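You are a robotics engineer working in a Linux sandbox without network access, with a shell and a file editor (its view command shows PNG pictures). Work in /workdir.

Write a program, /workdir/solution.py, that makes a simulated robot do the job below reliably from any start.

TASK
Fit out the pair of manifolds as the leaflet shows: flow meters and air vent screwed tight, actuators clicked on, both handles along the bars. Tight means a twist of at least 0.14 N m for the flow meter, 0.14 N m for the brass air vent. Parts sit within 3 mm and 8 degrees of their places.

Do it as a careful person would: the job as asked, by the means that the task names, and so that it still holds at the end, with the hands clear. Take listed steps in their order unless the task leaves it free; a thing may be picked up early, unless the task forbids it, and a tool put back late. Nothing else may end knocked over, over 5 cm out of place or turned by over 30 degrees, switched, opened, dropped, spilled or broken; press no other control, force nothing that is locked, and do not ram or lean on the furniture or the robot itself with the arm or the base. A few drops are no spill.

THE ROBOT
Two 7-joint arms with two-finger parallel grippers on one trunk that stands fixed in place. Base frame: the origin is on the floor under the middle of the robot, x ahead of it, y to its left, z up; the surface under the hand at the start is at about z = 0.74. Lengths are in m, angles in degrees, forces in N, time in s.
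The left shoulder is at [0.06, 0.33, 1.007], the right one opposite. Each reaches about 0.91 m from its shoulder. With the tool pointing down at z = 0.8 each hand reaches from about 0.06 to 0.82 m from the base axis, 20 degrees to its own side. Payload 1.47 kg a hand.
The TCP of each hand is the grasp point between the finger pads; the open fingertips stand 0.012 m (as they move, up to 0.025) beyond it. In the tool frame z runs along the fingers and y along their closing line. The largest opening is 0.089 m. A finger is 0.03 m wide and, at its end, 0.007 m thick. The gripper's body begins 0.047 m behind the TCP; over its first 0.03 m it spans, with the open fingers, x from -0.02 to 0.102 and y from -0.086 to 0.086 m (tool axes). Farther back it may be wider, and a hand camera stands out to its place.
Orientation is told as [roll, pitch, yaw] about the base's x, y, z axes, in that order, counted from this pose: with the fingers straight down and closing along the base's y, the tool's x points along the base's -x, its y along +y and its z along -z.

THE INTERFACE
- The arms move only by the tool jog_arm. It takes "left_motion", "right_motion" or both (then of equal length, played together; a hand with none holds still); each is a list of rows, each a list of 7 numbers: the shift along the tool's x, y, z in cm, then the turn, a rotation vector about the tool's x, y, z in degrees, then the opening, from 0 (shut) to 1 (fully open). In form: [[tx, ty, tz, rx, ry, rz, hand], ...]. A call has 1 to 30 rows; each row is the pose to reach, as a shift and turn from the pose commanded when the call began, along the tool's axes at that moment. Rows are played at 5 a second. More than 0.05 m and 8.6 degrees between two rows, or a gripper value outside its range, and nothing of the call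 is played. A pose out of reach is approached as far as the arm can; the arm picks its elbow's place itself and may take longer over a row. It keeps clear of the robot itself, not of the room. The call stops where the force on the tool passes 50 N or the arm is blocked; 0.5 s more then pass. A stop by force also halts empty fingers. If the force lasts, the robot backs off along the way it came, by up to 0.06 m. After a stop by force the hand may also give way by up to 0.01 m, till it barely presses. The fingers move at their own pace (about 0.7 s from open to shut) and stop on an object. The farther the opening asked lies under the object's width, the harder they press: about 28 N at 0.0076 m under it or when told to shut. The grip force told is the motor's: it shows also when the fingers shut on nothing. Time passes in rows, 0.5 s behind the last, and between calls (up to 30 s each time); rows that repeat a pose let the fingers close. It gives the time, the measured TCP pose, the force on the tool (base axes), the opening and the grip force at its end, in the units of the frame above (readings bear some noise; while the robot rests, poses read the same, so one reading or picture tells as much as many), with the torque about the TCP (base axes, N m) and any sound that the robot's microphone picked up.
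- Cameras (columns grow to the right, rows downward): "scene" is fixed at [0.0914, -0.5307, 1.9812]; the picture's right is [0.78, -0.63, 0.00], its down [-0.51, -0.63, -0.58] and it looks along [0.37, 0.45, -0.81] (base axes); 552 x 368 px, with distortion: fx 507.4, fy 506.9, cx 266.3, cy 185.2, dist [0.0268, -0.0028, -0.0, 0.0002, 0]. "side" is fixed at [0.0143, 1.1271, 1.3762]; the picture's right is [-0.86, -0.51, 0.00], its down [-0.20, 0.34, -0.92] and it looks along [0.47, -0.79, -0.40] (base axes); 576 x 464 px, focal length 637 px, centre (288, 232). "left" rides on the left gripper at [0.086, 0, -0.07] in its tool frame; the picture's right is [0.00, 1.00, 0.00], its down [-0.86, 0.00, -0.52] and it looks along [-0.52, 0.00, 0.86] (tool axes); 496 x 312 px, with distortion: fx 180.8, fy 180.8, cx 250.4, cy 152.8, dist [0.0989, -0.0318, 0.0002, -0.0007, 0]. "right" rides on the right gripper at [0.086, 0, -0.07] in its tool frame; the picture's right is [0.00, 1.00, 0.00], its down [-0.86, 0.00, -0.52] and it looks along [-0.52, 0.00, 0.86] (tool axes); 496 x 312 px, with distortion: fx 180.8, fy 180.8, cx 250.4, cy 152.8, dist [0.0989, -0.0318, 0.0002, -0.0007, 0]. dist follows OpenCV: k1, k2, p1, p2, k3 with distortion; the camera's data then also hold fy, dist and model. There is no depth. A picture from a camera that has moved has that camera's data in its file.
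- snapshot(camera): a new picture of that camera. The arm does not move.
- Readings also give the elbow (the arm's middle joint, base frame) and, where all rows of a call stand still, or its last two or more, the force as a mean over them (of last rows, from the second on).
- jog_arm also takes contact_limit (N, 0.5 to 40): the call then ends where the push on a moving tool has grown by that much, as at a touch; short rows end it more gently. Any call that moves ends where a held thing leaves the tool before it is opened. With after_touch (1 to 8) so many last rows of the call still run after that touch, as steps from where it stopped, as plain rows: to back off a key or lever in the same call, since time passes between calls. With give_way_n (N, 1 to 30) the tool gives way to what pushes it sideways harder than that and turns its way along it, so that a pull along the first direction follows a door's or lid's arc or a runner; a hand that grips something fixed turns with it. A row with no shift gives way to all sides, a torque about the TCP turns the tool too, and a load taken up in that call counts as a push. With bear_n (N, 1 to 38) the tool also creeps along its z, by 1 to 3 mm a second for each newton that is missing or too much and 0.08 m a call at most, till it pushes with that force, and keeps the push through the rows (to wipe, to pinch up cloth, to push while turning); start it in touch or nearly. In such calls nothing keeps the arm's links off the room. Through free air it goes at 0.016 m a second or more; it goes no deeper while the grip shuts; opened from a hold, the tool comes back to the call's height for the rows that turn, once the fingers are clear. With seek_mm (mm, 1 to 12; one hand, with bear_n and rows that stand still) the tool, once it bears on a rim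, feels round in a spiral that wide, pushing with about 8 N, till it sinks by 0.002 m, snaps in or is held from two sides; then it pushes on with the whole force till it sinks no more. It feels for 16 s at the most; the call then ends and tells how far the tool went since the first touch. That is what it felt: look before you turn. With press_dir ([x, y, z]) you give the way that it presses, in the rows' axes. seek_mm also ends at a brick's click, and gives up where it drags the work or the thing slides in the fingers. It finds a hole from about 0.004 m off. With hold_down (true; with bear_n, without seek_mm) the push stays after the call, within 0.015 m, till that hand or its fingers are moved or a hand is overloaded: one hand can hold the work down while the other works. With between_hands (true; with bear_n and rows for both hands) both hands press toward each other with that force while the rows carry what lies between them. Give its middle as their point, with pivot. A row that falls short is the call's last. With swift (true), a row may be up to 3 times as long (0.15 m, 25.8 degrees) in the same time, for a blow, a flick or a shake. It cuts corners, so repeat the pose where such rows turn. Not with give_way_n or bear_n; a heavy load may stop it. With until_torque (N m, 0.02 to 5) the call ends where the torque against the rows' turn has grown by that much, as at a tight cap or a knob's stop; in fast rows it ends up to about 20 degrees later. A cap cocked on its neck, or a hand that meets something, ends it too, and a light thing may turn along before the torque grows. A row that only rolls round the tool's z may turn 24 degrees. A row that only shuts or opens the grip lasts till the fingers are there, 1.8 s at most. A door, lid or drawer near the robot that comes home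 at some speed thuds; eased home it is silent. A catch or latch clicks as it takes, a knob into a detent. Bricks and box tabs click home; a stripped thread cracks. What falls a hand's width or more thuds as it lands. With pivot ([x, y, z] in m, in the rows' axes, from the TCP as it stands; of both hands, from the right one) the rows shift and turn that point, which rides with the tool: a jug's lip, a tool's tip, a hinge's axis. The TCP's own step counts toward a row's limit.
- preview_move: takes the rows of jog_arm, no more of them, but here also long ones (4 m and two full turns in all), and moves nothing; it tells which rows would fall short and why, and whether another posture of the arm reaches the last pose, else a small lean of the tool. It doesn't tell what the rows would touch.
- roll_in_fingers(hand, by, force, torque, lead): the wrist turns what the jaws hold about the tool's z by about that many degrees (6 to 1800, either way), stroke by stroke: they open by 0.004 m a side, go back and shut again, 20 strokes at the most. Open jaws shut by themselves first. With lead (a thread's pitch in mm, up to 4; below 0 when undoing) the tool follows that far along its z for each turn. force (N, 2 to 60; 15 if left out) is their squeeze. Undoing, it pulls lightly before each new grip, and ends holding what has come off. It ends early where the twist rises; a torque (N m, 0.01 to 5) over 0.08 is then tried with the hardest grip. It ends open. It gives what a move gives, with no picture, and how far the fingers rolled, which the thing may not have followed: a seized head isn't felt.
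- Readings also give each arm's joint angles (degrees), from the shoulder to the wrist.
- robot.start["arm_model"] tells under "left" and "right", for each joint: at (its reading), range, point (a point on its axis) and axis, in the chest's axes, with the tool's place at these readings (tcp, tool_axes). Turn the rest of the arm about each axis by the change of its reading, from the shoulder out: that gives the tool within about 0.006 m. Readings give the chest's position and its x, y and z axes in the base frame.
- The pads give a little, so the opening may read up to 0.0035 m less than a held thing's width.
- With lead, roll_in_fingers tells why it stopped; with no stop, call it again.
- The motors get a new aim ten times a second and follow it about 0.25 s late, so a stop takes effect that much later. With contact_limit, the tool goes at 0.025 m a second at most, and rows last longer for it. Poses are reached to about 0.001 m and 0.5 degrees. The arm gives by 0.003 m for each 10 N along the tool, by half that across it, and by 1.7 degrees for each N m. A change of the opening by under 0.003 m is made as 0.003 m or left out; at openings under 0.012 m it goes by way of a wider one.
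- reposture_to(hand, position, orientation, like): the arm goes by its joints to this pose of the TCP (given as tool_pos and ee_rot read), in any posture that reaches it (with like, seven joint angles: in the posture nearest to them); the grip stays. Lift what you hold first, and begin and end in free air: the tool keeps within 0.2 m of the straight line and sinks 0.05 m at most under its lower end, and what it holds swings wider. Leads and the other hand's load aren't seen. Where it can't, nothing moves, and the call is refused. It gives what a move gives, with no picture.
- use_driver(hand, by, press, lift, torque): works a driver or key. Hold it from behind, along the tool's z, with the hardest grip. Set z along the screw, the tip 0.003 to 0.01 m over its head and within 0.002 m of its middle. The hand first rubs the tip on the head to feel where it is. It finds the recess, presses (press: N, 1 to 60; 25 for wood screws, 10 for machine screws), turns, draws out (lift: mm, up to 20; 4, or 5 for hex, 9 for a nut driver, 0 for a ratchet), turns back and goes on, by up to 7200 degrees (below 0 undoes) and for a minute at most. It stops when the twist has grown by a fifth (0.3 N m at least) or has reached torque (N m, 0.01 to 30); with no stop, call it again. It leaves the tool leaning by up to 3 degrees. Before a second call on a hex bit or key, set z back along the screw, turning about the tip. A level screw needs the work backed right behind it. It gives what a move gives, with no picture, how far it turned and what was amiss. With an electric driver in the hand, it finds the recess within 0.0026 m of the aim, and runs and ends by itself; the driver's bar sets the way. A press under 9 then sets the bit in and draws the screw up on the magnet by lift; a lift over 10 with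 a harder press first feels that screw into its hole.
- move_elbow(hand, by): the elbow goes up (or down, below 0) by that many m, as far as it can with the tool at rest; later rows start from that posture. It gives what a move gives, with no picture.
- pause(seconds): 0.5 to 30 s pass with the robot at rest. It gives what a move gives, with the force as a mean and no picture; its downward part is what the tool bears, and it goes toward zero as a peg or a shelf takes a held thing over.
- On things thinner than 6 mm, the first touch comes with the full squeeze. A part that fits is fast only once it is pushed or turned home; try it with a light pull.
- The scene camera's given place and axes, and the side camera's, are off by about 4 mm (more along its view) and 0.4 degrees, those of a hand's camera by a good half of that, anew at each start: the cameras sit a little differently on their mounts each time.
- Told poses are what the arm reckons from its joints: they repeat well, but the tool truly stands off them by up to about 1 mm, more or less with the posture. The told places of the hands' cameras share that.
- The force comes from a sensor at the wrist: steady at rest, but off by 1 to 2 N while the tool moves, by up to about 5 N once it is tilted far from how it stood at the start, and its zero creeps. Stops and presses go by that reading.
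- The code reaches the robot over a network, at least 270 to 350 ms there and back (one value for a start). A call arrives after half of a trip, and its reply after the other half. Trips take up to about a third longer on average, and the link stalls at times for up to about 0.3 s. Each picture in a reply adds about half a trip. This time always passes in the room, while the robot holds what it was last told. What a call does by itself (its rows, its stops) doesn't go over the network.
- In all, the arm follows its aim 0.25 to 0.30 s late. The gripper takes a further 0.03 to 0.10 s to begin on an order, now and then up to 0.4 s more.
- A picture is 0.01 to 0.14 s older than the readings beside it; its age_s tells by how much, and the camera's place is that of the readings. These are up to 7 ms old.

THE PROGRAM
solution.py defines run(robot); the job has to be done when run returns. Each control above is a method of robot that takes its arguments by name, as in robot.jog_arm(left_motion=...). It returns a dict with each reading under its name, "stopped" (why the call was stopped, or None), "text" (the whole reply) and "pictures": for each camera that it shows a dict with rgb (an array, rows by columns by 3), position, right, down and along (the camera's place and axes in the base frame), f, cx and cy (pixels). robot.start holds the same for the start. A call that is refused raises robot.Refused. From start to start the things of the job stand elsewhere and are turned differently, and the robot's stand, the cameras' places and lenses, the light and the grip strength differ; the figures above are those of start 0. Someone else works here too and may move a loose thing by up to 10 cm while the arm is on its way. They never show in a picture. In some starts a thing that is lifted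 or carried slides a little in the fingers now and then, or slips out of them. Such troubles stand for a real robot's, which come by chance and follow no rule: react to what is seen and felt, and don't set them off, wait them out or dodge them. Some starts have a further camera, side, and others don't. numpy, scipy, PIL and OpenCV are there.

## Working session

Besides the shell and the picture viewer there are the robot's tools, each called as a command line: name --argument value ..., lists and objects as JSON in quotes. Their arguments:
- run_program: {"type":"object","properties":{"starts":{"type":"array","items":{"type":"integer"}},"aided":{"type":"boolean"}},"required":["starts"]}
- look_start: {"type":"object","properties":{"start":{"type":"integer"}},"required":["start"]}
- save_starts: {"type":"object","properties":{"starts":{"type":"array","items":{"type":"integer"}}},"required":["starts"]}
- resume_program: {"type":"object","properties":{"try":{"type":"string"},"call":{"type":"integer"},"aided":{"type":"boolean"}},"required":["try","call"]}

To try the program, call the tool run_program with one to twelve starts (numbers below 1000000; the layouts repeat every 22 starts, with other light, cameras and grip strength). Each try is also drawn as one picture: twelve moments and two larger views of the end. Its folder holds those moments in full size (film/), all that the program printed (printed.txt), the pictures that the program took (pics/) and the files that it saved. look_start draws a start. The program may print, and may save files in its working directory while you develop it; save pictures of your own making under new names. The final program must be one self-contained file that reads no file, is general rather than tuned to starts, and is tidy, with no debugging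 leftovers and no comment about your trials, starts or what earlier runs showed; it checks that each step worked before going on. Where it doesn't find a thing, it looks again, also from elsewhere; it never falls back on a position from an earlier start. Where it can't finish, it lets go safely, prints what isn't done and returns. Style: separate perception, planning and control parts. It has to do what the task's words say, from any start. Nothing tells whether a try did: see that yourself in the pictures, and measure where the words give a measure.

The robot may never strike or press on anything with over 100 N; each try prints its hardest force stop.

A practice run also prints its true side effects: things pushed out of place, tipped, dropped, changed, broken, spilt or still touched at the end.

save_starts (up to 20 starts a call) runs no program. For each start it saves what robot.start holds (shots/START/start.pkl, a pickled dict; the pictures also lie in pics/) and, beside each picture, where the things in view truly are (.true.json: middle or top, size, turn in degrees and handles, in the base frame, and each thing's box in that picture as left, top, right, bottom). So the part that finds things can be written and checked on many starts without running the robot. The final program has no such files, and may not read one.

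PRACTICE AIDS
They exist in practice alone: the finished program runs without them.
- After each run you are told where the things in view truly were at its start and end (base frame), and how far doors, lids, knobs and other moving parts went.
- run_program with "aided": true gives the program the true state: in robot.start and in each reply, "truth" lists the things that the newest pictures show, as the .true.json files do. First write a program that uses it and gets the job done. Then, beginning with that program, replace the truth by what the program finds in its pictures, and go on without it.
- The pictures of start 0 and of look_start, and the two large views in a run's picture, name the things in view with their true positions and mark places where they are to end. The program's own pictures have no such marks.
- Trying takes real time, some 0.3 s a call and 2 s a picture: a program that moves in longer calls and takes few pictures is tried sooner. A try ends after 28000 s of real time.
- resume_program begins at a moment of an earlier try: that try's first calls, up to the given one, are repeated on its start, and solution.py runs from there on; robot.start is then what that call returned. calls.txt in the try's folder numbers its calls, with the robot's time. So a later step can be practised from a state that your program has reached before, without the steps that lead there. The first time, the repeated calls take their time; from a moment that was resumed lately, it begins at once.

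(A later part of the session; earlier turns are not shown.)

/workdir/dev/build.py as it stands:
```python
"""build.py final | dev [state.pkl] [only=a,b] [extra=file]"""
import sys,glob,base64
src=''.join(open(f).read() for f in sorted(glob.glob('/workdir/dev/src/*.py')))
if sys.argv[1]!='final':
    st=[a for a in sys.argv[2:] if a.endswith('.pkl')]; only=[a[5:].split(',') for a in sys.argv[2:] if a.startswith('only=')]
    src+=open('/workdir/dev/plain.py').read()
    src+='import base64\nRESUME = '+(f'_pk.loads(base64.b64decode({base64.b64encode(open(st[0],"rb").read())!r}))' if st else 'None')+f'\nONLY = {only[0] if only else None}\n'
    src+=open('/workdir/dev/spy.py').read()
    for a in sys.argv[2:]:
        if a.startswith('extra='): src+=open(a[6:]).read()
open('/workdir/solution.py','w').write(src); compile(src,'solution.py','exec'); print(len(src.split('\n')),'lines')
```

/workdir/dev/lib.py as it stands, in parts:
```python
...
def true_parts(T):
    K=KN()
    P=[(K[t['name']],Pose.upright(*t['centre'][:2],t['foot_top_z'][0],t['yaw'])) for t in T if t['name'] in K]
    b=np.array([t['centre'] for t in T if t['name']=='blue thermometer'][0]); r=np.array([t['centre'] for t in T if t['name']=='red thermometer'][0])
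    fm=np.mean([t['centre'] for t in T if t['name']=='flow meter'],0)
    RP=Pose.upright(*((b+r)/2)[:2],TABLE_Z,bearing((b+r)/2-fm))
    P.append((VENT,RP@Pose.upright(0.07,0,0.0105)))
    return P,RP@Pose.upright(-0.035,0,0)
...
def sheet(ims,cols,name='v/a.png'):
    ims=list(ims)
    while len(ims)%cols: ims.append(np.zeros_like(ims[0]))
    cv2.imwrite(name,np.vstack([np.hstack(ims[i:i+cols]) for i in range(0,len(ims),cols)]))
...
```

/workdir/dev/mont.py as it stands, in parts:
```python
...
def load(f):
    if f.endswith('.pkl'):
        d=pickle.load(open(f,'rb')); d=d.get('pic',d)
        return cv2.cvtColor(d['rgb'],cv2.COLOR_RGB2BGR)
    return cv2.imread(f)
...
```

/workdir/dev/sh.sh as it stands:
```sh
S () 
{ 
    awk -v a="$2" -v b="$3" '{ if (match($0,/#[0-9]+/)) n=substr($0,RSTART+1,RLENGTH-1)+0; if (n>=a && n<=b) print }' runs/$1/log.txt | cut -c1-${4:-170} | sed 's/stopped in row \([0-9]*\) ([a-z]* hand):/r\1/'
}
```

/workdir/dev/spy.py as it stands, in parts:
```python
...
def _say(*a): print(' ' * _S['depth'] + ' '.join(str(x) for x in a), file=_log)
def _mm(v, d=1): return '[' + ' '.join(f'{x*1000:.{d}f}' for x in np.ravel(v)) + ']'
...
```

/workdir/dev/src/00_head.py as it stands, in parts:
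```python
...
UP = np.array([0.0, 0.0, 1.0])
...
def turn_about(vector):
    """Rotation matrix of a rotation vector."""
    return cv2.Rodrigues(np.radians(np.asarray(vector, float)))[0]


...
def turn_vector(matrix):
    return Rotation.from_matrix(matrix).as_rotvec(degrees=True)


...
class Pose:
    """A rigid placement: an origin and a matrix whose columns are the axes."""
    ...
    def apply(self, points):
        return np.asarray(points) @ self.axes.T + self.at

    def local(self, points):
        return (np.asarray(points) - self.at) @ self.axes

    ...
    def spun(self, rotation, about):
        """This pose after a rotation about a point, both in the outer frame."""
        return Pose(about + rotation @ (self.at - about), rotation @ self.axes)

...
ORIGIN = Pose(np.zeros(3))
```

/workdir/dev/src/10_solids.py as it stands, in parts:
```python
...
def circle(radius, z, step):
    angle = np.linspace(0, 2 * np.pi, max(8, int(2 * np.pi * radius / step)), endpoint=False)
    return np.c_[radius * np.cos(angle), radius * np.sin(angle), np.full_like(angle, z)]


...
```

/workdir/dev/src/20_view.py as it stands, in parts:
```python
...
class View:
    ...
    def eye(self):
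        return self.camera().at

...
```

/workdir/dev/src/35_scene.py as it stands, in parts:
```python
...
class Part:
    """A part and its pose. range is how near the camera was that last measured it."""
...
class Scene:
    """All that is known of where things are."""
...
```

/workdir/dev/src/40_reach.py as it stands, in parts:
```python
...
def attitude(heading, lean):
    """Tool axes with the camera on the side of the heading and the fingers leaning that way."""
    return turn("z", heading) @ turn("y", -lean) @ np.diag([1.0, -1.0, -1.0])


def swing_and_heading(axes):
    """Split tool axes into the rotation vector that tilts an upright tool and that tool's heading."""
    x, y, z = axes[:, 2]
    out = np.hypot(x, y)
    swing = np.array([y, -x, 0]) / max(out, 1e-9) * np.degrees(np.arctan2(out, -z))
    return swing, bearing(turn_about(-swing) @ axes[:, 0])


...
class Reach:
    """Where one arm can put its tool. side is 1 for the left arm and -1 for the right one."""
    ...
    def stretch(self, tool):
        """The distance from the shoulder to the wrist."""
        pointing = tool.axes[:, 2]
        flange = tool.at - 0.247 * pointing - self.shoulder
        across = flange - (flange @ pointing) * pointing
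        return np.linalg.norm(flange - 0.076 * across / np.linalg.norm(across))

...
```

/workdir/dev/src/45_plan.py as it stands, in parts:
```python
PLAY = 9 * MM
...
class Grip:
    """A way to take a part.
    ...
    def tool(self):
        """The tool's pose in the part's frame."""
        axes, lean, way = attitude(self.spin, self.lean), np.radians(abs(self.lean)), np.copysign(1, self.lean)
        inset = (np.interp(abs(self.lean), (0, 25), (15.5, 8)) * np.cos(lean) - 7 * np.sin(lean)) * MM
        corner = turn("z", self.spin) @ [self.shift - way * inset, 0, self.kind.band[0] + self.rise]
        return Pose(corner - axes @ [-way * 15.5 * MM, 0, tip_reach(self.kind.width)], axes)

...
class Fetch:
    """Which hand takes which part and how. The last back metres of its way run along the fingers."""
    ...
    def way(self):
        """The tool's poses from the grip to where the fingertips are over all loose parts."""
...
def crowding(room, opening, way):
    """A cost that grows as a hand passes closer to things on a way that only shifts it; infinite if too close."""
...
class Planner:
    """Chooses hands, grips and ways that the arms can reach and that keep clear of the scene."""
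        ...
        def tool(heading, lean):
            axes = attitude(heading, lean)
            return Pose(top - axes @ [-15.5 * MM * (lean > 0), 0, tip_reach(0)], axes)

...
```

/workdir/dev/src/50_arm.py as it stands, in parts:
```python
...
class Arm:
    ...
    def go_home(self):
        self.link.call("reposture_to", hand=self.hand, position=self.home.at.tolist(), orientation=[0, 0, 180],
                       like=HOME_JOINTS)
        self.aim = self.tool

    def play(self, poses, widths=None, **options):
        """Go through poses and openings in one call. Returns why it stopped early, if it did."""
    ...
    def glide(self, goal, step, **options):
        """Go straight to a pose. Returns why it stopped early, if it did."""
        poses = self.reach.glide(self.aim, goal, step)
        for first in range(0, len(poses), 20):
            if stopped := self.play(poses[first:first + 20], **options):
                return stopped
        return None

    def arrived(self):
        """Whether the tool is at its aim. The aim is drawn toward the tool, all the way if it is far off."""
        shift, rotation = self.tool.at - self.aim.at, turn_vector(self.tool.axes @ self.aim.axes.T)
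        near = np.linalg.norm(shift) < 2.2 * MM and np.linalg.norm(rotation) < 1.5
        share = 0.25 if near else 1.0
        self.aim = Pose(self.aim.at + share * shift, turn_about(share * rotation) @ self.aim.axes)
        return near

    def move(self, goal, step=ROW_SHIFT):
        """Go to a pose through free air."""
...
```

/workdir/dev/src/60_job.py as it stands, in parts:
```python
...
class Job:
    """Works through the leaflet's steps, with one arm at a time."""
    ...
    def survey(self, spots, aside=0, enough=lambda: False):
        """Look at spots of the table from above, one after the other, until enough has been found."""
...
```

```bash
cd /workdir && . dev/sh.sh; grep -n "=====" runs/018_start0/log.txt | cut -c1-100 | head -30; grep -n "joint [0-9]\|stretched\|REFUSED" runs/018_start{0,1,2,4}/log.txt | cut -c1-260 | head -30
```

```text
44:===== flow meter 1 n33 t67 real61
111:===== flow meter 2 n83 t223 real193
178:===== flow meter 3 n133 t377 real327
242:===== flow meter 4 n181 t523 real457
339:===== air vent n262 t702 real626
399:===== lock ring 4 n307 t844 real752
431:===== lock ring 3 n327 t887 real794
480:===== lock ring 2 n359 t946 real853
497:===== lock ring 2 n369 t967 real870
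508:===== lock ring 2 n375 t979 real879
519:===== lock ring 2 n381 t991 real889
530:===== lock ring 2 n387 t1002 real899
541:===== lock ring 2 n393 t1014 real909
554:===== lock ring 1 n401 t1029 real923
585:===== actuator 4 n421 t1066 real962
628:===== actuator 3 n452 t1115 real1006
677:===== actuator 2 n487 t1172 real1059
723:===== actuator 1 n519 t1220 real1100
764:===== blue thermometer n548 t1265 real1140
817:===== red thermometer n583 t1321 real1200
922:===== blue handle n658 t1424 real1304
954:===== red handle n678 t1461 real1340
969:===== red handle n687 t1479 real1354
1092:===== red handle n772 t1602 real1480
1188:===== red handle n838 t1688 real1578
1284:===== red handle n904 t1775 real1666
1380:===== red handle n970 t1863 real1758
runs/018_start1/log.txt:460: #332 t920 l jog13 con=7.0 [843.1 303.8 789.9] h-30 l70 F [-0.6, 0.5, -0.8] Tz 0.01 o42.1 left hand out of reach, approached as far as the arm can: row 13 (row 13: the arm is stretched; short by 0.006 m and 0.0 degrees)
runs/018_start1/log.txt:462: #334 t923 l jog1 [842.5 302.9 786.1] h-30 l70 F [-0.5, 0.2, -0.6] Tz 0.03 o42.1 left hand out of reach, approached as far as the arm can: row 1 (row 1: the arm is stretched; short by 0.005 m and 1.0 degrees)
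runs/018_start1/log.txt:464: #336 t925 l jog8 con=7.0 [843.3 302.3 785.6] h-30 l70 F [-0.8, 0.8, -0.2] Tz -0.02 o42.1 left hand out of reach, approached as far as the arm can: row 1 (row 1: the arm is stretched; short by 0.005 m and 0.0 degrees)
runs/018_start1/log.txt:465: #337 t926 l jog2 [843.3 300.3 785.5] h-30 l70 F [-0.6, 0.6, -0.4] Tz -0.01 o42.1 left hand out of reach, approached as far as the arm can: row 1 (row 1: the arm is stretched; short by 0.022 m and 0.0 degrees)
runs/018_start1/log.txt:466: #338 t927 l jog2 [844.2 298.3 784.2] h-30 l70 F [-0.8, 0.5, -0.6] Tz 0.02 o42.1 left hand out of reach, approached as far as the arm can: row 1 (row 1: the arm is stretched; short by 0.021 m and 0.0 degrees)
runs/018_start1/log.txt:467: #339 t928 l jog2 [844.5 297.7 784.6] h-30 l70 F [-0.7, 0.5, -0.4] Tz 0.01 o42.1 left hand out of reach, approached as far as the arm can: row 1 (row 1: the arm is stretched; short by 0.02 m and 0.0 degrees)
runs/018_start1/log.txt:469: #341 t930 l jog1 [843.8 299.7 784.4] h-30 l70 F [-0.4, 0.5, -0.5] Tz -0.01 o42.1 left hand out of reach, approached as far as the arm can: row 1 (row 1: the arm is stretched; short by 0.005 m and 0.0 degrees)
runs/018_start1/log.txt:470: #342 t931 l jog1 [843.3 300.5 785.2] h-30 l70 F [-0.5, 0.6, -0.6] Tz -0.02 o42.1 left hand out of reach, approached as far as the arm can: row 1 (row 1: the arm is stretched; short by 0.004 m and 0.0 degrees)
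runs/018_start1/log.txt:471: #343 t932 l jog1 [843.1 301.5 785.3] h-30 l70 F [-0.4, 0.5, -0.6] Tz -0.02 o42.1 left hand out of reach, approached as far as the arm can: row 1 (row 1: the arm is stretched; short by 0.003 m and 0.0 degrees)
runs/018_start1/log.txt:482: #349 t942 l jog13 con=7.0 [843.4 303.7 790.6] h-30 l70 F [-0.7, 0.2, -0.4] Tz 0.05 o42.1 left hand out of reach, approached as far as the arm can: row 13 (row 13: the arm is stretched; short by 0.005 m and 0.0 degrees)
runs/018_start1/log.txt:483: #350 t943 l jog1 [843.0 303.7 788.2] h-30 l70 F [-0.4, 0.5, -0.5] Tz 0.0 o42.1 left hand out of reach, approached as far as the arm can: row 1 (row 1: the arm is stretched; short by 0.003 m and 0.0 degrees)
runs/018_start1/log.txt:487: #354 t948 l jog1 [842.9 302.5 785.0] h-30 l70 F [-0.6, 0.4, 0.0] Tz 0.01 o42.1 left hand out of reach, approached as far as the arm can: row 1 (row 1: the arm is stretched; short by 0.005 m and 1.0 degrees)
runs/018_start1/log.txt:489: #356 t951 l jog1 [842.0 304.1 785.7] h-30 l70 F [-0.6, 0.7, -0.5] Tz -0.03 o42.1 left hand out of reach, approached as far as the arm can: row 1 (row 1: the arm is stretched; short by 0.005 m and 0.0 degrees)
runs/018_start1/log.txt:500: #362 t961 l jog13 con=7.0 [844.2 302.5 790.8] h-30 l70 F [-0.7, 0.3, -0.3] Tz 0.04 o42.1 left hand out of reach, approached as far as the arm can: row 13 (row 13: the arm is stretched; short by 0.006 m and 0.0 degrees)
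runs/018_start1/log.txt:501: #363 t962 l jog1 [843.1 303.3 789.3] h-30 l70 F [-0.8, 0.6, -0.6] Tz 0.02 o42.1 left hand out of reach, approached as far as the arm can: row 1 (row 1: the arm is stretched; short by 0.003 m and 0.0 degrees)
runs/018_start1/log.txt:502: #364 t963 l jog1 [842.5 302.2 786.8] h-30 l70 F [-0.7, 0.4, -0.3] Tz 0.02 o42.1 left hand out of reach, approached as far as the arm can: row 1 (row 1: the arm is stretched; short by 0.003 m and 0.0 degrees)
runs/018_start1/log.txt:503: #365 t964 l jog1 [842.8 302.3 786.4] h-30 l70 F [-0.5, 0.6, -0.5] Tz -0.01 o42.1 left hand out of reach, approached as far as the arm can: row 1 (row 1: the arm is stretched; short by 0.003 m and 0.0 degrees)
runs/018_start1/log.txt:514: #371 t974 l jog13 con=7.0 [843.4 303.1 794.4] h-30 l70 F [-0.6, 0.4, -0.3] Tz 0.01 o42.1 left hand out of reach, approached as far as the arm can: row 12 (row 12: the arm is stretched; short by 0.004 m and 0.0 degrees)
runs/018_start1/log.txt:515: #372 t975 l jog1 [843.7 303.4 792.7] h-30 l70 F [-0.7, 0.7, -0.2] Tz -0.01 o42.1 left hand out of reach, approached as far as the arm can: row 1 (row 1: the arm is stretched; short by 0.006 m and 0.0 degrees)
runs/018_start1/log.txt:516: #373 t977 l jog1 [842.9 303.4 789.1] h-30 l70 F [-0.4, 0.4, -0.3] Tz 0.01 o42.1 left hand out of reach, approached as far as the arm can: row 1 (row 1: the arm is stretched; short by 0.005 m and 0.0 degrees)
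runs/018_start1/log.txt:528: #380 t988 l jog13 con=7.0 [844.2 304.1 802.1] h-30 l70 F [-1.3, 0.7, -0.4] Tz 0.03 o42.1 left hand out of reach, approached as far as the arm can: row 11 (row 11: the arm is stretched; short by 0.006 m and 0.0 degrees)
runs/018_start1/log.txt:529: #381 t990 l jog1 [843.9 303.0 794.5] h-30 l70 F [-0.5, 0.9, -0.7] Tz -0.04 o42.1 left hand out of reach, approached as far as the arm can: row 1 (row 1: the arm is stretched; short by 0.009 m and 0.0 degrees)
runs/018_start1/log.txt:530: #382 t990 l jog1 [843.1 303.9 790.3] h-30 l70 F [-0.6, 0.5, -0.6] Tz 0.0 o42.1 left hand out of reach, approached as far as the arm can: row 1 (row 1: the arm is stretched; short by 0.005 m and 0.0 degrees)
runs/018_start1/log.txt:531: #383 t992 l jog1 [843.3 302.9 788.3] h-30 l70 F [-0.5, 0.2, -0.4] Tz 0.04 o42.1 left hand out of reach, approached as far as the arm can: row 1 (row 1: the arm is stretched; short by 0.004 m and 0.0 degrees)
runs/018_start1/log.txt:543: #390 t1004 l jog1 [842.1 303.1 785.1] h-30 l70 F [-0.6, 0.5, -0.4] Tz 0.0 o42.1 left hand out of reach, approached as far as the arm can: row 1 (row 1: the arm is stretched; short by 0.005 m and 1.0 degrees)
runs/018_start1/log.txt:545: #392 t1006 l jog8 con=7.0 [843.5 301.0 785.7] h-30 l70 F [-0.5, 0.0, -0.3] Tz 0.05 o42.1 left hand out of reach, approached as far as the arm can: row 1 (row 1: the arm is stretched; short by 0.005 m and 0.0 degrees)
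runs/018_start1/log.txt:546: #393 t1007 l jog2 [843.7 300.1 785.6] h-30 l70 F [-0.5, 0.6, -0.1] Tz -0.02 o42.1 left hand out of reach, approached as far as the arm can: row 1 (row 1: the arm is stretched; short by 0.021 m and 0.0 degrees)
runs/018_start1/log.txt:547: #394 t1008 l jog2 [843.9 297.9 784.7] h-30 l70 F [-0.3, 0.1, -0.2] Tz 0.04 o42.1 left hand out of reach, approached as far as the arm can: row 1 (row 1: the arm is stretched; short by 0.021 m and 0.0 degrees)
runs/018_start1/log.txt:548: #395 t1010 l jog2 [844.3 297.3 784.3] h-30 l70 F [-0.2, 0.3, -0.5] Tz 0.01 o42.1 left hand out of reach, approached as far as the arm can: row 1 (row 1: the arm is stretched; short by 0.021 m and 0.0 degrees)
runs/018_start1/log.txt:550: #397 t1012 l jog1 [843.2 299.3 784.4] h-30 l70 F [-0.6, 0.5, -0.6] Tz 0.01 o42.1 left hand out of reach, approached as far as the arm can: row 1 (row 1: the arm is stretched; short by 0.005 m and 0.0 degrees)
```

```bash
cd /workdir && cat > dev/e20.py <<'E'
def run(robot):
    job=Job(robot); arm=job.arms['left']; L=arm.link; out=[]
    def note(tag):
        q=L.readings['left_joint angles']; out.append((tag,q,L.readings['left_elbow'],arm.tool.at,arm.tool.axes))
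        _say('  Q',tag,q,_mm(L.readings['left_elbow'],0))
    def go(x,y,z,h,l,chunk=4):
        poses=arm.reach.glide(arm.aim,Pose(np.array([x,y,z]),attitude(h,l)))
        for k in range(0,len(poses),chunk):
            arm.play(poses[k:k+chunk]); note('.')
        arm.arrived()
        print([x,y,z,h,l],np.round(L.readings['left_joint angles']).astype(int).tolist(),_mm(L.readings['left_elbow'],0),'short' in L.readings['text'])
    def home():
        try: arm.go_home(); print('home',L.readings['left_joint angles'],L.readings['time'])
        except Mishap as e: print(e)
        note('home')
    for a in job.arms.values(): a.go_home()
    note('home')
    for l in (30,40,50,60,70):
        go(0.80+0.001*min(l,50),0.48,0.88,0,l); go(0.81+0.001*min(l,50),0.48,0.83,0,l); go(0.80+0.001*min(l,50),0.48,0.88,0,l)
        go(0.70,0.12,0.95,-30,l); go(0.60,0.0,0.93,-30,l); go(0.55,0.4,0.9,0,20); go(0.42,0.42,1.03,0,0); home()
    go(0.55,0.45,0.88,90,-20); go(0.62,0.1,0.95,0,70); go(0.62,0.1,0.95,-45,70); go(0.55,0.4,0.9,0,20); go(0.42,0.42,1.03,0,0); home()
    go(0.55,0.45,0.88,-120,-20); go(0.62,0.1,0.95,0,70); go(0.62,0.1,0.95,-45,70); go(0.55,0.4,0.9,0,20); go(0.42,0.42,1.03,0,0); home()
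    _pk.dump(out,open('q.pkl','wb'))
E
python dev/build.py dev extra=dev/e20.py
```

```text
1976 lines
```

run_program --starts '[0]' --aided true

```text
start 0: the program ran to its end; ended at 217 s after 117 calls; force stops 0; side effects: none; picture: runs/019_start0/film.png
truly, at the start (base frame, m): red lock ring middle [0.703, 0.276, 0.747], turned -96.0 degrees; red lock ring middle [0.731, 0.348, 0.747], turned -91.0 degrees; red lock ring middle [0.781, 0.209, 0.747], turned -95.0 degrees; red lock ring middle [0.906, 0.318, 0.747], turned -67.0 degrees; red thermometer middle [0.667, -0.339, 0.764], turned -96.0 degrees; red butterfly handle middle [0.542, 0.448, 0.752], turned -39.0 degrees; blue thermometer middle [0.674, -0.269, 0.764], turned -96.0 degrees; blue butterfly handle middle [0.724, 0.44, 0.752], turned 9.0 degrees; flow meter middle [0.54, -0.254, 0.785], turned -96.0 degrees; valve actuator middle [0.471, 0.195, 0.766], turned -103.0 degrees; flow meter middle [0.605, -0.261, 0.785], turned -81.0 degrees; valve actuator middle [0.561, 0.33, 0.766], turned -62.0 degrees; flow meter middle [0.532, -0.324, 0.785], turned -66.0 degrees; valve actuator middle [0.633, 0.261, 0.766], turned -73.0 degrees; flow meter middle [0.597, -0.331, 0.785], turned -51.0 degrees; valve actuator middle [0.668, 0.368, 0.766], turned -113.0 degrees
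truly, at the end (base frame, m): red lock ring middle [0.703, 0.276, 0.747], turned -96.0 degrees; red lock ring middle [0.731, 0.348, 0.747], turned -91.0 degrees; red lock ring middle [0.781, 0.209, 0.747], turned -95.0 degrees; red lock ring middle [0.906, 0.318, 0.747], turned -67.0 degrees; red thermometer middle [0.667, -0.339, 0.764], turned -96.0 degrees; red butterfly handle middle [0.542, 0.448, 0.752], turned -39.0 degrees; blue thermometer middle [0.674, -0.269, 0.764], turned -96.0 degrees; blue butterfly handle middle [0.724, 0.44, 0.752], turned 9.0 degrees; flow meter middle [0.54, -0.254, 0.785], turned -96.0 degrees; valve actuator middle [0.471, 0.195, 0.766], turned -103.0 degrees; flow meter middle [0.605, -0.261, 0.785], turned -81.0 degrees; valve actuator middle [0.561, 0.33, 0.766], turned -62.0 degrees; flow meter middle [0.532, -0.324, 0.785], turned -66.0 degrees; valve actuator middle [0.633, 0.261, 0.766], turned -73.0 degrees; flow meter middle [0.597, -0.331, 0.785], turned -51.0 degrees; valve actuator middle [0.668, 0.368, 0.766], turned -113.0 degrees
, 0.93, -30, 50] [22, 19, 17, 125, 37, -18, -34] [186 261 1268] False
[0.55, 0.4, 0.9, 0, 20] [1, -1, -10, 137, 7, 24, -14] [107 338 1301] False
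[0.42, 0.42, 1.03, 0, 0] [3, -22, -14, 127, -5, 74, -9] [-0 346 1298] False
home [-12.3, -20.9, -1.4, 127.3, -0.6, 73.6, -13.2] 86.8
[0.8500000000000001, 0.48, 0.88, 0, 60] [-33, 58, 38, 81, 32, -14, -63] [305 449 1126] False
[0.8600000000000001, 0.48, 0.83, 0, 60] [-32, 67, 40, 76, 26, -16, -64] [320 453 1084] False
[0.8500000000000001, 0.48, 0.88, 0, 60] [-33, 58, 38, 82, 30, -15, -61] [305 450 1126] False
[0.7, 0.12, 0.95, -30, 60] [-32, 39, 62, 120, 28, -24, -59] [257 400 1219] False
[0.6, 0.0, 0.93, -30, 60] [-14, 39, 63, 126, 38, -43, -56] [269 335 1219] False
[0.55, 0.4, 0.9, 0, 20] [-51, -1, 43, 137, 9, 24, -16] [108 333 1301] False
[0.42, 0.42, 1.03, 0, 0] [-52, -25, 31, 127, 13, 75, -27] [30 248 1291] False
home [-13.0, -20.9, -0.9, 127.3, -0.2, 73.5, -13.9] 115.6
[0.8500000000000001, 0.48, 0.88, 0, 70] [-46, 76, 66, 83, 22, -28, -84] [294 507 1057] False
[0.8600000000000001, 0.48, 0.83, 0, 70] [-44, 85, 67, 77, 14, -28, -82] [305 499 1012] False
[0.8500000000000001, 0.48, 0.88, 0, 70] [-47, 77, 68, 83, 21, -29, -85] [294 509 1052] False
[0.7, 0.12, 0.95, -30, 70] [-42, 66, 81, 121, 25, -42, -83] [298 472 1116] False
[0.6, 0.0, 0.93, -30, 70] [-23, 70, 80, 126, 24, -65, -77] [337 392 1097] False
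[0.55, 0.4, 0.9, 0, 20] [-64, 59, 92, 109, 105, -68, -133] [217 532 1160] False
[0.42, 0.42, 1.03, 0, 0] [-74, 48, 103, 101, 134, -92, -147] [166 518 1212] False
home [-12.8, -21.0, -1.0, 127.3, -0.4, 73.6, -13.7] 143.4
[0.55, 0.45, 0.88, 90, -20] [-18, 17, -4, 110, 22, 62, 56] [190 375 1271] False
[0.62, 0.1, 0.95, 0, 70] [4, 36, 43, 123, 49, -66, -39] [262 282 1220] False
[0.62, 0.1, 0.95, -45, 70] [-46, 44, 62, 135, -28, -32, -26] [245 457 1202] False
[0.55, 0.4, 0.9, 0, 20] [-102, 12, 93, 137, -18, 25, 4] [99 397 1294] False
[0.42, 0.42, 1.03, 0, 0] [-133, 34, 132, 126, -25, 80, 9] [-5 456 1268] False
home [-13.1, -20.9, -0.9, 127.4, -0.3, 73.4, -13.6] 177.2
[0.55, 0.45, 0.88, -120, -20] [-4, 6, -5, 129, -27, 35, -109] [142 341 1293] False
[0.62, 0.1, 0.95, 0, 70] [15, 10, 14, 126, -130, 36, 144] [155 292 1287] False
[0.62, 0.1, 0.95, -45, 70] [-59, 69, 80, 117, -149, 8, 77] [245 541 1106] False
[0.55, 0.4, 0.9, 0, 20] [1, 20, -14, 101, -166, -40, 158] [208 342 1265] False
[0.42, 0.42, 1.03, 0, 0] [25, 12, -46, 96, -172, -76, 158] [161 325 1287] False
home [-12.1, -20.9, -1.6, 127.3, -0.6, 73.5, -13.5] 217.1
```

```bash
cd /workdir && head -28 runs/019_start0/printed.txt; grep -c "short" runs/019_start0/log.txt; grep -A1 "short" runs/019_start0/log.txt | cut -c1-250 | head
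```

```text
[0.8300000000000001, 0.48, 0.88, 0, 30] [-13, 51, 1, 68, 9, 33, -19] [314 386 1152] False
[0.8400000000000001, 0.48, 0.83, 0, 30] [-13, 58, 2, 64, 9, 30, -19] [329 389 1120] False
[0.8300000000000001, 0.48, 0.88, 0, 30] [-13, 50, 2, 68, 9, 32, -19] [313 387 1153] False
[0.7, 0.12, 0.95, -30, 30] [6, 23, 12, 102, 4, 26, -17] [219 302 1257] False
[0.6, 0.0, 0.93, -30, 30] [24, 17, 7, 114, -8, 19, 8] [180 269 1272] False
[0.55, 0.4, 0.9, 0, 20] [-2, -1, -7, 137, 7, 24, -14] [107 338 1301] False
[0.42, 0.42, 1.03, 0, 0] [-5, -21, -8, 127, -3, 73, -11] [4 332 1299] False
home [-12.1, -21.0, -1.7, 127.4, -0.7, 73.4, -13.5] 33.6
[0.8400000000000001, 0.48, 0.88, 0, 40] [-15, 49, 5, 76, 16, 17, -26] [309 390 1158] False
[0.8500000000000001, 0.48, 0.83, 0, 40] [-15, 57, 6, 71, 16, 14, -27] [326 394 1125] False
[0.8400000000000001, 0.48, 0.88, 0, 40] [-15, 49, 5, 76, 16, 16, -26] [308 391 1159] False
[0.7, 0.12, 0.95, -30, 40] [0, 22, 19, 111, 14, 10, -27] [214 312 1261] False
[0.6, 0.0, 0.93, -30, 40] [36, 16, -4, 123, -1, 1, 3] [168 257 1274] False
[0.55, 0.4, 0.9, 0, 20] [4, -1, -12, 138, 7, 24, -14] [107 338 1301] False
[0.42, 0.42, 1.03, 0, 0] [0, -21, -12, 127, -4, 74, -10] [1 341 1299] False
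home [-12.9, -20.9, -0.8, 127.3, -0.3, 73.4, -13.7] 60.8
[0.8500000000000001, 0.48, 0.88, 0, 50] [-20, 51, 15, 79, 23, 2, -39] [309 406 1150] False
[0.8600000000000001, 0.48, 0.83, 0, 50] [-20, 59, 16, 74, 22, -1, -40] [326 412 1113] False
[0.8500000000000001, 0.48, 0.88, 0, 50] [-20, 51, 15, 80, 22, 1, -38] [309 408 1150] False
[0.7, 0.12, 0.95, -30, 50] [-15, 25, 38, 117, 22, -7, -39] [225 340 1254] False
[0.6, 0.0, 0.93, -30, 50] [22, 19, 17, 125, 37, -18, -34] [186 261 1268] False
[0.55, 0.4, 0.9, 0, 20] [1, -1, -10, 137, 7, 24, -14] [107 338 1301] False
[0.42, 0.42, 1.03, 0, 0] [3, -22, -14, 127, -5, 74, -9] [-0 346 1298] False
home [-12.3, -20.9, -1.4, 127.3, -0.6, 73.6, -13.2] 86.8
[0.8500000000000001, 0.48, 0.88, 0, 60] [-33, 58, 38, 81, 32, -14, -63] [305 449 1126] False
[0.8600000000000001, 0.48, 0.83, 0, 60] [-32, 67, 40, 76, 26, -16, -64] [320 453 1084] False
[0.8500000000000001, 0.48, 0.88, 0, 60] [-33, 58, 38, 82, 30, -15, -61] [305 450 1126] False
[0.7, 0.12, 0.95, -30, 60] [-32, 39, 62, 120, 28, -24, -59] [257 400 1219] False
0
```

```bash
cd /workdir && cat > dev/e21.py <<'E'
def run(robot):
    job=Job(robot); arm=job.arms['left']; L=arm.link; out=[]
    def go(x,y,z,h,l):
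        arm.move(Pose(np.array([x,y,z]),attitude(h,l)))
        r=robot.snapshot(camera='side'); out.append((dict(r['pictures']['side']),L.readings['left_joint angles'],arm.tool.at,arm.tool.axes))
    for a in job.arms.values(): a.go_home()
    go(0.80,0.45,0.88,0,50)
    go(0.70,0.60,0.90,30,45)
    go(0.72,0.1,0.96,-30,45)
    go(0.62,-0.15,0.95,-50,45)
    go(0.85,0.45,0.88,0,60)
    go(0.62,0.3,0.88,0,0)
    _pk.dump((out,robot.start['arm_model']),open('q.pkl','wb'))
E
python dev/build.py dev extra=dev/e21.py
```

```text
1966 lines
```

run_program --starts '[0]' --aided true

```text
start 0: the program ran to its end; ended at 31 s after 14 calls; force stops 0; side effects: none; picture: runs/020_start0/film.png
truly, at the start (base frame, m): red lock ring middle [0.703, 0.276, 0.747], turned -96.0 degrees; red lock ring middle [0.731, 0.348, 0.747], turned -91.0 degrees; red lock ring middle [0.781, 0.209, 0.747], turned -95.0 degrees; red lock ring middle [0.906, 0.318, 0.747], turned -67.0 degrees; red thermometer middle [0.667, -0.339, 0.764], turned -96.0 degrees; red butterfly handle middle [0.542, 0.448, 0.752], turned -39.0 degrees; blue thermometer middle [0.674, -0.269, 0.764], turned -96.0 degrees; blue butterfly handle middle [0.724, 0.44, 0.752], turned 9.0 degrees; flow meter middle [0.54, -0.254, 0.785], turned -96.0 degrees; valve actuator middle [0.471, 0.195, 0.766], turned -103.0 degrees; flow meter middle [0.605, -0.261, 0.785], turned -81.0 degrees; valve actuator middle [0.561, 0.33, 0.766], turned -62.0 degrees; flow meter middle [0.532, -0.324, 0.785], turned -66.0 degrees; valve actuator middle [0.633, 0.261, 0.766], turned -73.0 degrees; flow meter middle [0.597, -0.331, 0.785], turned -51.0 degrees; valve actuator middle [0.668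, 0.368, 0.766], turned -113.0 degrees
truly, at the end (base frame, m): red lock ring middle [0.703, 0.276, 0.747], turned -96.0 degrees; red lock ring middle [0.731, 0.348, 0.747], turned -91.0 degrees; red lock ring middle [0.781, 0.209, 0.747], turned -95.0 degrees; red lock ring middle [0.906, 0.318, 0.747], turned -67.0 degrees; red thermometer middle [0.667, -0.339, 0.764], turned -96.0 degrees; red butterfly handle middle [0.542, 0.448, 0.752], turned -39.0 degrees; blue thermometer middle [0.674, -0.269, 0.764], turned -96.0 degrees; blue butterfly handle middle [0.724, 0.44, 0.752], turned 9.0 degrees; flow meter middle [0.54, -0.254, 0.785], turned -96.0 degrees; valve actuator middle [0.471, 0.195, 0.766], turned -103.0 degrees; flow meter middle [0.605, -0.261, 0.785], turned -81.0 degrees; valve actuator middle [0.561, 0.33, 0.766], turned -62.0 degrees; flow meter middle [0.532, -0.324, 0.785], turned -66.0 degrees; valve actuator middle [0.633, 0.261, 0.766], turned -73.0 degrees; flow meter middle [0.597, -0.331, 0.785], turned -51.0 degrees; valve actuator middle [0.668, 0.368, 0.766], turned -113.0 degrees
```

```bash
cd /workdir && cat > /tmp/k.py <<'E'
exec(open('/workdir/dev/lib.py').read())
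class Chain:
    def __init__(s,m,chest):
        s.q0=np.array(m['at']); s.ax=np.array(m['axis']); s.ax/=np.linalg.norm(s.ax,axis=1)[:,None]; s.pt=np.array(m['point'])+chest
        u,_,vt=np.linalg.svd(np.array(m['tool_axes']).T)
        s.tool=Pose(np.array(m['tcp'])+chest,u@vt); s.rng=np.array(m['range'])
    def fk(s,q):
        T=ORIGIN; P=[];A=[]
        for k in range(7):
            P.append(T.apply(s.pt[k])); A.append(T.axes@s.ax[k])
            T=T@ORIGIN.spun(turn_about(s.ax[k]*(q[k]-s.q0[k])),s.pt[k])
        return T@s.tool,np.array(P),np.array(A)
    def step(s,q,goal,n=4,W=np.ones(7)):
        q=np.array(q,float)
        for _ in range(n):
            T,P,A=s.fk(q); J=np.vstack([np.cross(A,T.at-P).T,A.T])
            e=np.r_[goal.at-T.at,np.radians(turn_vector(goal.axes@T.axes.T))]
            q+=np.degrees(W*(J.T@np.linalg.solve(J*W@J.T+1e-6*np.eye(6),e)))
        return q
st=pickle.load(open('/workdir/shots/0/start.pkl','rb'))
CH={h:Chain(st['arm_model'][h],np.array(st['chest position'])) for h in ('left','right')}
E
cat > /tmp/k1.py <<'E'
exec(open('/tmp/k.py').read())
out,_=pickle.load(open('runs/020_start0/q.pkl','rb')); C=CH['left']; ims=[]
for pic,q,at,ax in out:
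    T,P,A=C.fk(q); print(q,np.round((T.at-at)*1000,1),'wrist in tool',np.round(T.local(P[5])*1000), np.round(P[5]*1000))
    R=np.array([pic[k] for k in ('right','down','along')]).T
    def pr(p): l=(p-pic['position'])@R; return l[...,:2]/l[...,2:]*pic['f']+[pic['cx'],pic['cy']]
    c=pr(P[5]); d=np.linalg.norm(P[5]-pic['position']); r=0.2/d*pic['f']; sc=500/(2*r)
    M=np.array([[sc,0,250-sc*c[0]],[0,sc,250-sc*c[1]]]); im=cv2.warpAffine(pic['rgb'][...,::-1],M,(500,500),flags=cv2.INTER_CUBIC)
    def dots(p,col):
        for u in pr(p)*sc+M[:,2]: cv2.circle(im,(int(u[0]),int(u[1])),1,col,-1)
    t=np.arange(-0.08,0.081,0.01)[:,None]
    dots(P[5]+t*A[5],(0,0,255)); dots(P[5]+np.arange(-0.3,0.3,0.01)[:,None]*A[4],(255,0,0)); dots(T.apply(np.arange(-0.3,0,0.01)[:,None]*UP),(0,160,0))
    e=(P[5]-pic['position'])/d; u=np.cross(e,UP); u/=np.linalg.norm(u); v=np.cross(e,u)
    for rr in (0.05,0.07): cc=circle(rr,0,0.006); dots(P[5]+cc[:,:1]*u+cc[:,1:2]*v,(0,200,255))
    ims.append(im)
sheet(ims,3)
E
python /tmp/k1.py
```

```text
[-23.5, 42.5, 21.1, 96.6, 28.3, -7.3, -44.0] [-0.2 -0.2 -0.5] wrist in tool [ -55.   53. -247.] [576. 397. 998.]
[-0.6, 32.2, -18.7, 108.4, 37.3, -3.4, -20.8] [-0.   0.  -0.5] wrist in tool [ -71.   27. -247.] [ 519.  464. 1023.]
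[14.2, 24.0, 7.5, 105.8, 35.8, 7.2, -43.8] [ 0.2 -0.1  0.4] wrist in tool [ -55.   53. -247.] [ 509.  162. 1095.]
[35.4, 31.3, 7.3, 97.3, 24.0, 7.7, -32.6] [0.8 0.4 0.1] wrist in tool [ -64.   41. -247.] [ 447.   -7. 1079.]
[-28.3, 55.9, 31.9, 85.2, 20.0, -16.7, -46.1] [0.  0.2 0.2] wrist in tool [ -53.   55. -247.] [610. 394. 958.]
[24.5, 23.9, -24.3, 102.6, 11.3, 55.9, -4.4] [ 0.2 -0.2 -0.4] wrist in tool [ -76.    6. -247.] [ 543.  292. 1127.]
```

View /workdir/v/a.png

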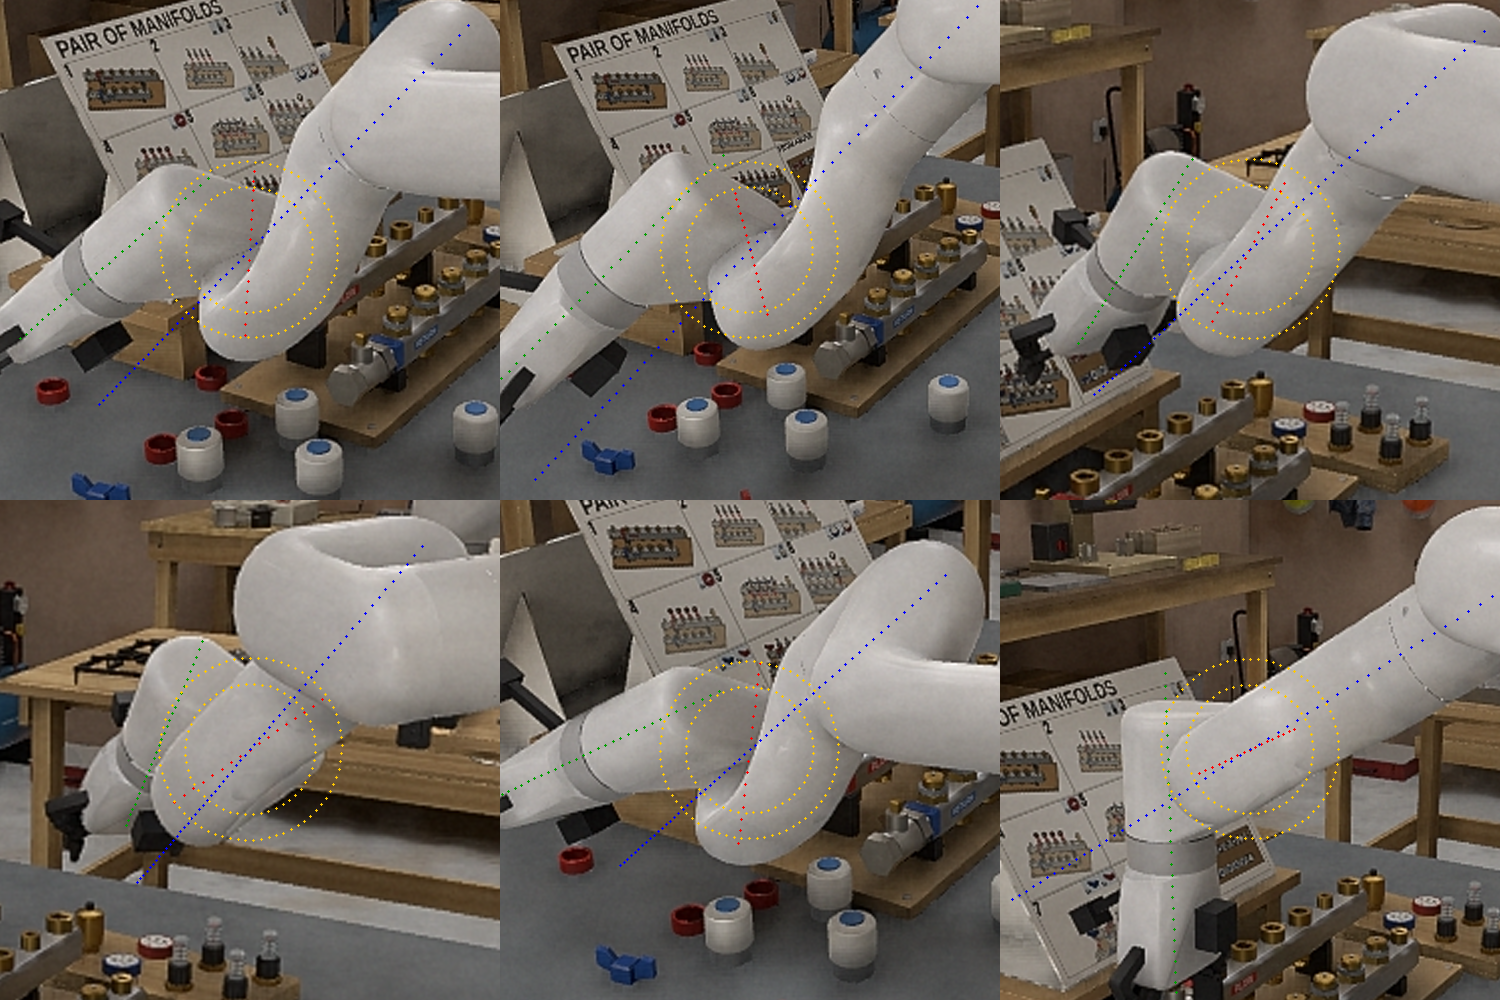

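```bash
cd /workdir && cat > /tmp/k2.py <<'E'
exec(open('/tmp/k.py').read())
out=pickle.load(open('runs/019_start0/q.pkl','rb')); C=CH['left']; RE=Reach(np.array([0.06,0.33,1.007]))
def sim(W,show=False):
    errs=[]; q=None
    for k,(tag,qq,el,at,ax) in enumerate(out):
        if tag=='home': q=np.array(qq); last=Pose(at,ax); continue
        for p in RE.glide(last,Pose(at,ax),0.02): q=C.step(q,p,2,W)
        last=Pose(at,ax); T,P,A=C.fk(q); T2,P2,A2=C.fk(qq)
        errs.append(np.linalg.norm(P[5]-P2[5]))
        if show and k%3==0: print(k,_a(last),np.round(qq).astype(int),np.round(q).astype(int),round(errs[-1]*1000))
    return np.array(errs)
def _a(p):
    s,h=swing_and_heading(p.axes); return f'{np.round(p.at,2)} h{h:.0f} l{np.linalg.norm(s):.0f}'
e=sim(np.ones(7),True); print(np.percentile(e*1000,[50,80,95,100]))
E
python /tmp/k2.py
```

```text
3 [0.83 0.48 0.88] h-0 l30 [-13  51   1  68   9  33 -19] [-13  51   2  68   9  33 -19] 0
6 [0.78 0.34 0.91] h-12 l29 [ -6  35   6  90   8  28 -20] [ -7  35   6  90   8  28 -21] 0
9 [0.6  0.   0.93] h-30 l30 [ 24  17   7 114  -8  19   8] [ 24  17   7 114  -8  19   8] 0
12 [0.55 0.4  0.9 ] h-0 l20 [ -2  -1  -7 137   7  24 -14] [ -1  -1  -8 137   7  24 -15] 0
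18 [0.84 0.48 0.88] h-0 l40 [-15  49   5  76  16  17 -26] [-14  49   5  76  16  17 -27] 1
21 [0.78 0.34 0.91] h-12 l39 [-10  34  10  98  15  12 -28] [ -9  33  10  97  16  12 -29] 1
24 [ 0.6  -0.    0.93] h-30 l40 [ 36  16  -4 123  -1   1   3] [ 37  16  -5 123   0   1   2] 1
27 [0.55 0.4  0.9 ] h0 l20 [  4  -1 -12 138   7  24 -14] [  7  -1 -15 138   7  24 -14] 0
33 [0.85 0.48 0.88] h-0 l50 [-20  51  15  79  23   2 -39] [-20  51  15  79  23   2 -39] 0
36 [0.79 0.34 0.91] h-12 l48 [-20  37  25 102  22  -3 -41] [-20  37  25 102  24  -3 -43] 3
39 [ 0.6  -0.    0.93] h-30 l50 [ 22  19  17 125  37 -18 -34] [ 21  19  20 125  41 -18 -39] 6
42 [0.55 0.4  0.9 ] h-0 l20 [  1  -1 -10 137   7  24 -14] [  9  -1 -18 137   7  24 -14] 0
48 [0.85 0.48 0.88] h0 l60 [-33  58  38  81  32 -14 -63] [-33  58  38  81  33 -14 -64] 2
51 [0.79 0.34 0.91] h-12 l58 [-36  46  48 105  27 -19 -59] [-37  47  51 104  32 -19 -65] 7
54 [0.6  0.   0.93] h-30 l60 [-14  39  63 126  38 -43 -56] [-16  41  65 126  39 -45 -59] 4
57 [0.55 0.4  0.9 ] h-0 l20 [-51  -1  43 137   9  24 -16] [-48  -1  40 137   9  24 -16] 0
63 [0.85 0.48 0.88] h0 l70 [-46  76  66  83  22 -28 -84] [-47  79  71  82  26 -29 -92] 11
66 [0.79 0.34 0.91] h-12 l68 [-50  69  73 106  24 -35 -84] [-51  73  77 105  28 -37 -92] 10
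69 [0.6  0.   0.93] h-30 l70 [-23  70  80 126  24 -65 -77] [-24  75  83 126  24 -67 -83] 8
72 [0.55 0.4  0.9 ] h0 l20 [ -64   59   92  109  105  -68 -133] [ -64   64   95  109  101  -72 -131] 2
78 [0.53 0.45 0.9 ] h77 l17 [-18  11  -3 114  19  62  47] [-18  11  -2 114  19  62  47] 0
81 [0.58 0.31 0.91] h54 l30 [ -7   1   9 137  38  17  23] [ -8   1  10 137  38  17  22] 1
84 [0.62 0.1  0.95] h0 l70 [  4  36  43 123  49 -66 -39] [  7  35  39 124  50 -65 -37] 3
87 [0.62 0.1  0.95] h-45 l70 [-46  44  62 135 -28 -32 -26] [-44  41  58 134 -32 -34 -20] 8
90 [0.56 0.38 0.9 ] h-3 l23 [-101   15   94  138  -18   23    2] [-100   19   92  137  -28   25    9] 9
93 [0.42 0.42 1.03] h-0 l0 [-133   34  132  126  -25   80    9] [-131   36  131  126  -26   80   10] 2
96 [0.48 0.43 0.96] h-57 l10 [ -6 -11  -4 131 -10  53 -61] [ -6 -11  -4 131 -10  53 -61] 1
99 [0.55 0.45 0.88] h-120 l20 [  -4    6   -5  129  -27   35 -109] [  -5    6   -5  129  -27   35 -109] 0
102 [0.59 0.26 0.92] h-55 l43 [  5   2  -1 135 -84  10  30] [  5   2  -1 135 -84  10  30] 0
105 [0.62 0.1  0.95] h-0 l70 [  15   10   14  126 -130   36  144] [  15   10   13  127 -130   36  144] 0
108 [0.62 0.1  0.95] h-45 l70 [ -59   69   80  117 -149    8   77] [ -12   12   29  125 -231   31  211] 140
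111 [0.56 0.38 0.9 ] h-3 l23 [  -5   19   -7  103 -164  -38  154] [ -27   -2   21  138 -343   23  336] 152
114 [0.42 0.42 1.03] h-0 l0 [  25   12  -46   96 -172  -76  158] [ -31  -22   15  127 -354   74  341] 152
[  0.94166835   7.65703603 147.21222575 152.43408877]
```

```bash
cd /workdir && cat > /tmp/k3.py <<'E'
exec(open('/tmp/k.py').read())
RE={'left':Reach(np.array([0.06,0.33,1.007])),'right':Reach(np.array([0.06,-0.33,1.007]))}
for s in range(22,44):
    V,T,M=survey(s); P,R=true_parts(T)
    S=Scene(M); S.rack=R; S.loose=[Part(k,Pose(p.at,M.axes)) if not k.period else Part(k,p) for k,p in P]
    PL=Planner(S,RE); room=PL.fixed
    for part in S.loose:
        if part.pose.at[0]<0.79 or part.pose.at[1]<0: continue
        res={}
        for lean in (20,25,30,35,40,45,50,55,60,65,70):
            ok=[]
            for h in (range(-60,61,5) if not part.kind.period else (0,180)):
                g=Grip(part.kind,lean,0,0.0025,h); t=part.pose@g.tool
                if RE['left'].stretch(t)>0.626: continue
                best=0
                for back in (0,0.045):
                    c=crowding(room,part.kind.width+PLAY,Fetch('left',part,g,back).way())
                    if c<np.inf: best=max(best,10-8*(c/5)**.5)
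                if best: ok.append((h,best))
            if ok: res[lean]=ok
        l=sorted(res)
        print(s,part.kind.name[:6],np.round(part.pose.at[:2]*1000),'edge dy',round((M.local(part.pose.at)[1]-0.223)*1000),' '.join(f"l{k}:{res[k][0][0]}..{res[k][-1][0]}({max(b for _,b in res[k]):.0f})" for k in l[:4]),flush=True)
E
python /tmp/k3.py
```

```text
22 lock r [906. 318.] edge dy 70 l45:-15..-5(10) l50:-25..-5(10) l55:-30..-5(10) l60:-30..-5(10)
23 lock r [892. 277.] edge dy 28 l55:-40..-35(9) l60:-40..-30(10) l65:-40..-30(10)
23 lock r [834. 286.] edge dy 37 l30:-50..-45(9) l35:-55..-35(10) l40:-55..-30(10) l45:-60..-20(10)
24 lock r [905. 273.] edge dy 25 l60:-35..-35(5) l65:-35..-30(8)
24 lock r [812. 276.] edge dy 27 l25:-55..-35(5) l30:-60..-25(10) l35:-60..-20(10) l40:-60..-15(10)
25 lock r [807. 293.] edge dy 45 l20:-55..-25(10) l25:-60..-15(10) l30:-60..-10(10) l35:-60..-5(10)
25 lock r [882. 276.] edge dy 28 l50:-40..-40(5) l55:-45..-35(10) l60:-45..-30(10) l65:-45..-30(10)
26 lock r [838. 282.] edge dy 34 l35:-50..-40(10) l40:-55..-35(10) l45:-55..-25(10) l50:-60..-20(10)
27 blue h [808. 445.] edge dy 147 l20:0..0(10) l25:0..0(10) l30:0..0(10) l35:0..0(10)
28 lock r [898. 332.] edge dy 84 l40:-10..10(10) l45:-25..10(10) l50:-30..10(10) l55:-30..10(10)
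29 lock r [872. 286.] edge dy 37 l40:-40..-40(3) l45:-45..-35(10) l50:-45..-30(10) l55:-45..-25(10)
29 blue h [859. 382.] edge dy 133 l30:0..0(10) l35:0..0(10) l40:0..0(10) l45:0..0(10)
30 lock r [819. 289.] edge dy 40 l20:-45..-45(5) l25:-55..-35(10) l30:-60..-25(10) l35:-60..-20(10)
31 lock r [890. 283.] edge dy 35 l50:-35..-35(4) l55:-40..-30(10) l60:-40..-25(10) l65:-40..-20(10)
31 lock r [883. 343.] edge dy 95 l35:-15..15(10) l40:-25..30(10) l45:-35..20(10) l50:-35..20(10)
31 blue h [844. 418.] edge dy 170 l25:0..0(10) l30:0..0(10) l35:0..0(10) l40:0..0(10)
32 lock r [828. 301.] edge dy 54 l20:-30..-25(5) l25:-45..-20(10) l30:-50..-15(10) l35:-55..-10(10)
32 blue h [858. 426.] edge dy 179 l30:0..0(10) l35:0..0(10) l40:0..0(10) l45:0..0(10)
33 lock r [878. 285.] edge dy 36 l45:-40..-35(6) l50:-40..-35(10) l55:-45..-25(10) l60:-45..-20(10)
33 lock r [807. 368.] edge dy 119 l20:-50..55(10) l25:-55..60(10) l30:-60..60(10) l35:-60..60(10)
34 lock r [872. 250.] edge dy 53 l35:-30..-30(3) l40:-40..-30(10) l45:-45..-25(10) l50:-45..-20(10)
36 lock r [849. 393.] edge dy 45 l35:-35..-30(8) l40:-40..-25(10) l45:-45..-20(10) l50:-45..-15(10)
37 lock r [857. 296.] edge dy 48 l35:-40..-30(10) l40:-45..-25(10) l45:-50..-20(10) l50:-50..-10(10)
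37 lock r [851. 373.] edge dy 125 l25:-15..20(10) l30:-30..35(10) l35:-40..45(10) l40:-45..50(10)
39 lock r [823. 362.] edge dy 113 l20:-35..40(10) l25:-45..50(10) l30:-50..55(10) l35:-55..60(10)
40 lock r [794. 223.] edge dy 25 l30:-60..-60(3) l35:-60..-55(9) l40:-60..-45(10) l45:-60..-35(10)
40 lock r [823. 284.] edge dy 86 l20:-40..30(10) l25:-50..45(10) l30:-55..45(10) l35:-60..20(10)
41 lock r [880. 295.] edge dy 46 l45:-40..-30(10) l50:-40..-25(10) l55:-45..-20(10) l60:-45..-10(10)
41 blue h [863. 430.] edge dy 181 l30:0..0(10) l35:0..0(10) l40:0..0(10) l45:0..0(10)
42 lock r [877. 266.] edge dy 17 l55:-45..-45(5) l60:-45..-40(9) l65:-50..-40(10)
42 lock r [900. 322.] edge dy 73 l40:-5..-5(5) l45:-20..-5(10) l50:-30..-5(10) l55:-30..-5(10)
43 lock r [885. 284.] edge dy 36 l45:-35..-35(2) l50:-40..-35(10) l55:-40..-30(10) l60:-45..-20(10)
43 lock r [898. 340.] edge dy 92 l40:-10..10(10) l45:-20..20(10) l50:-30..20(10) l55:-30..15(10)
43 blue h [791. 409.] edge dy 161 l20:0..0(10) l25:0..0(10) l30:0..0(10) l35:0..0(10)
```

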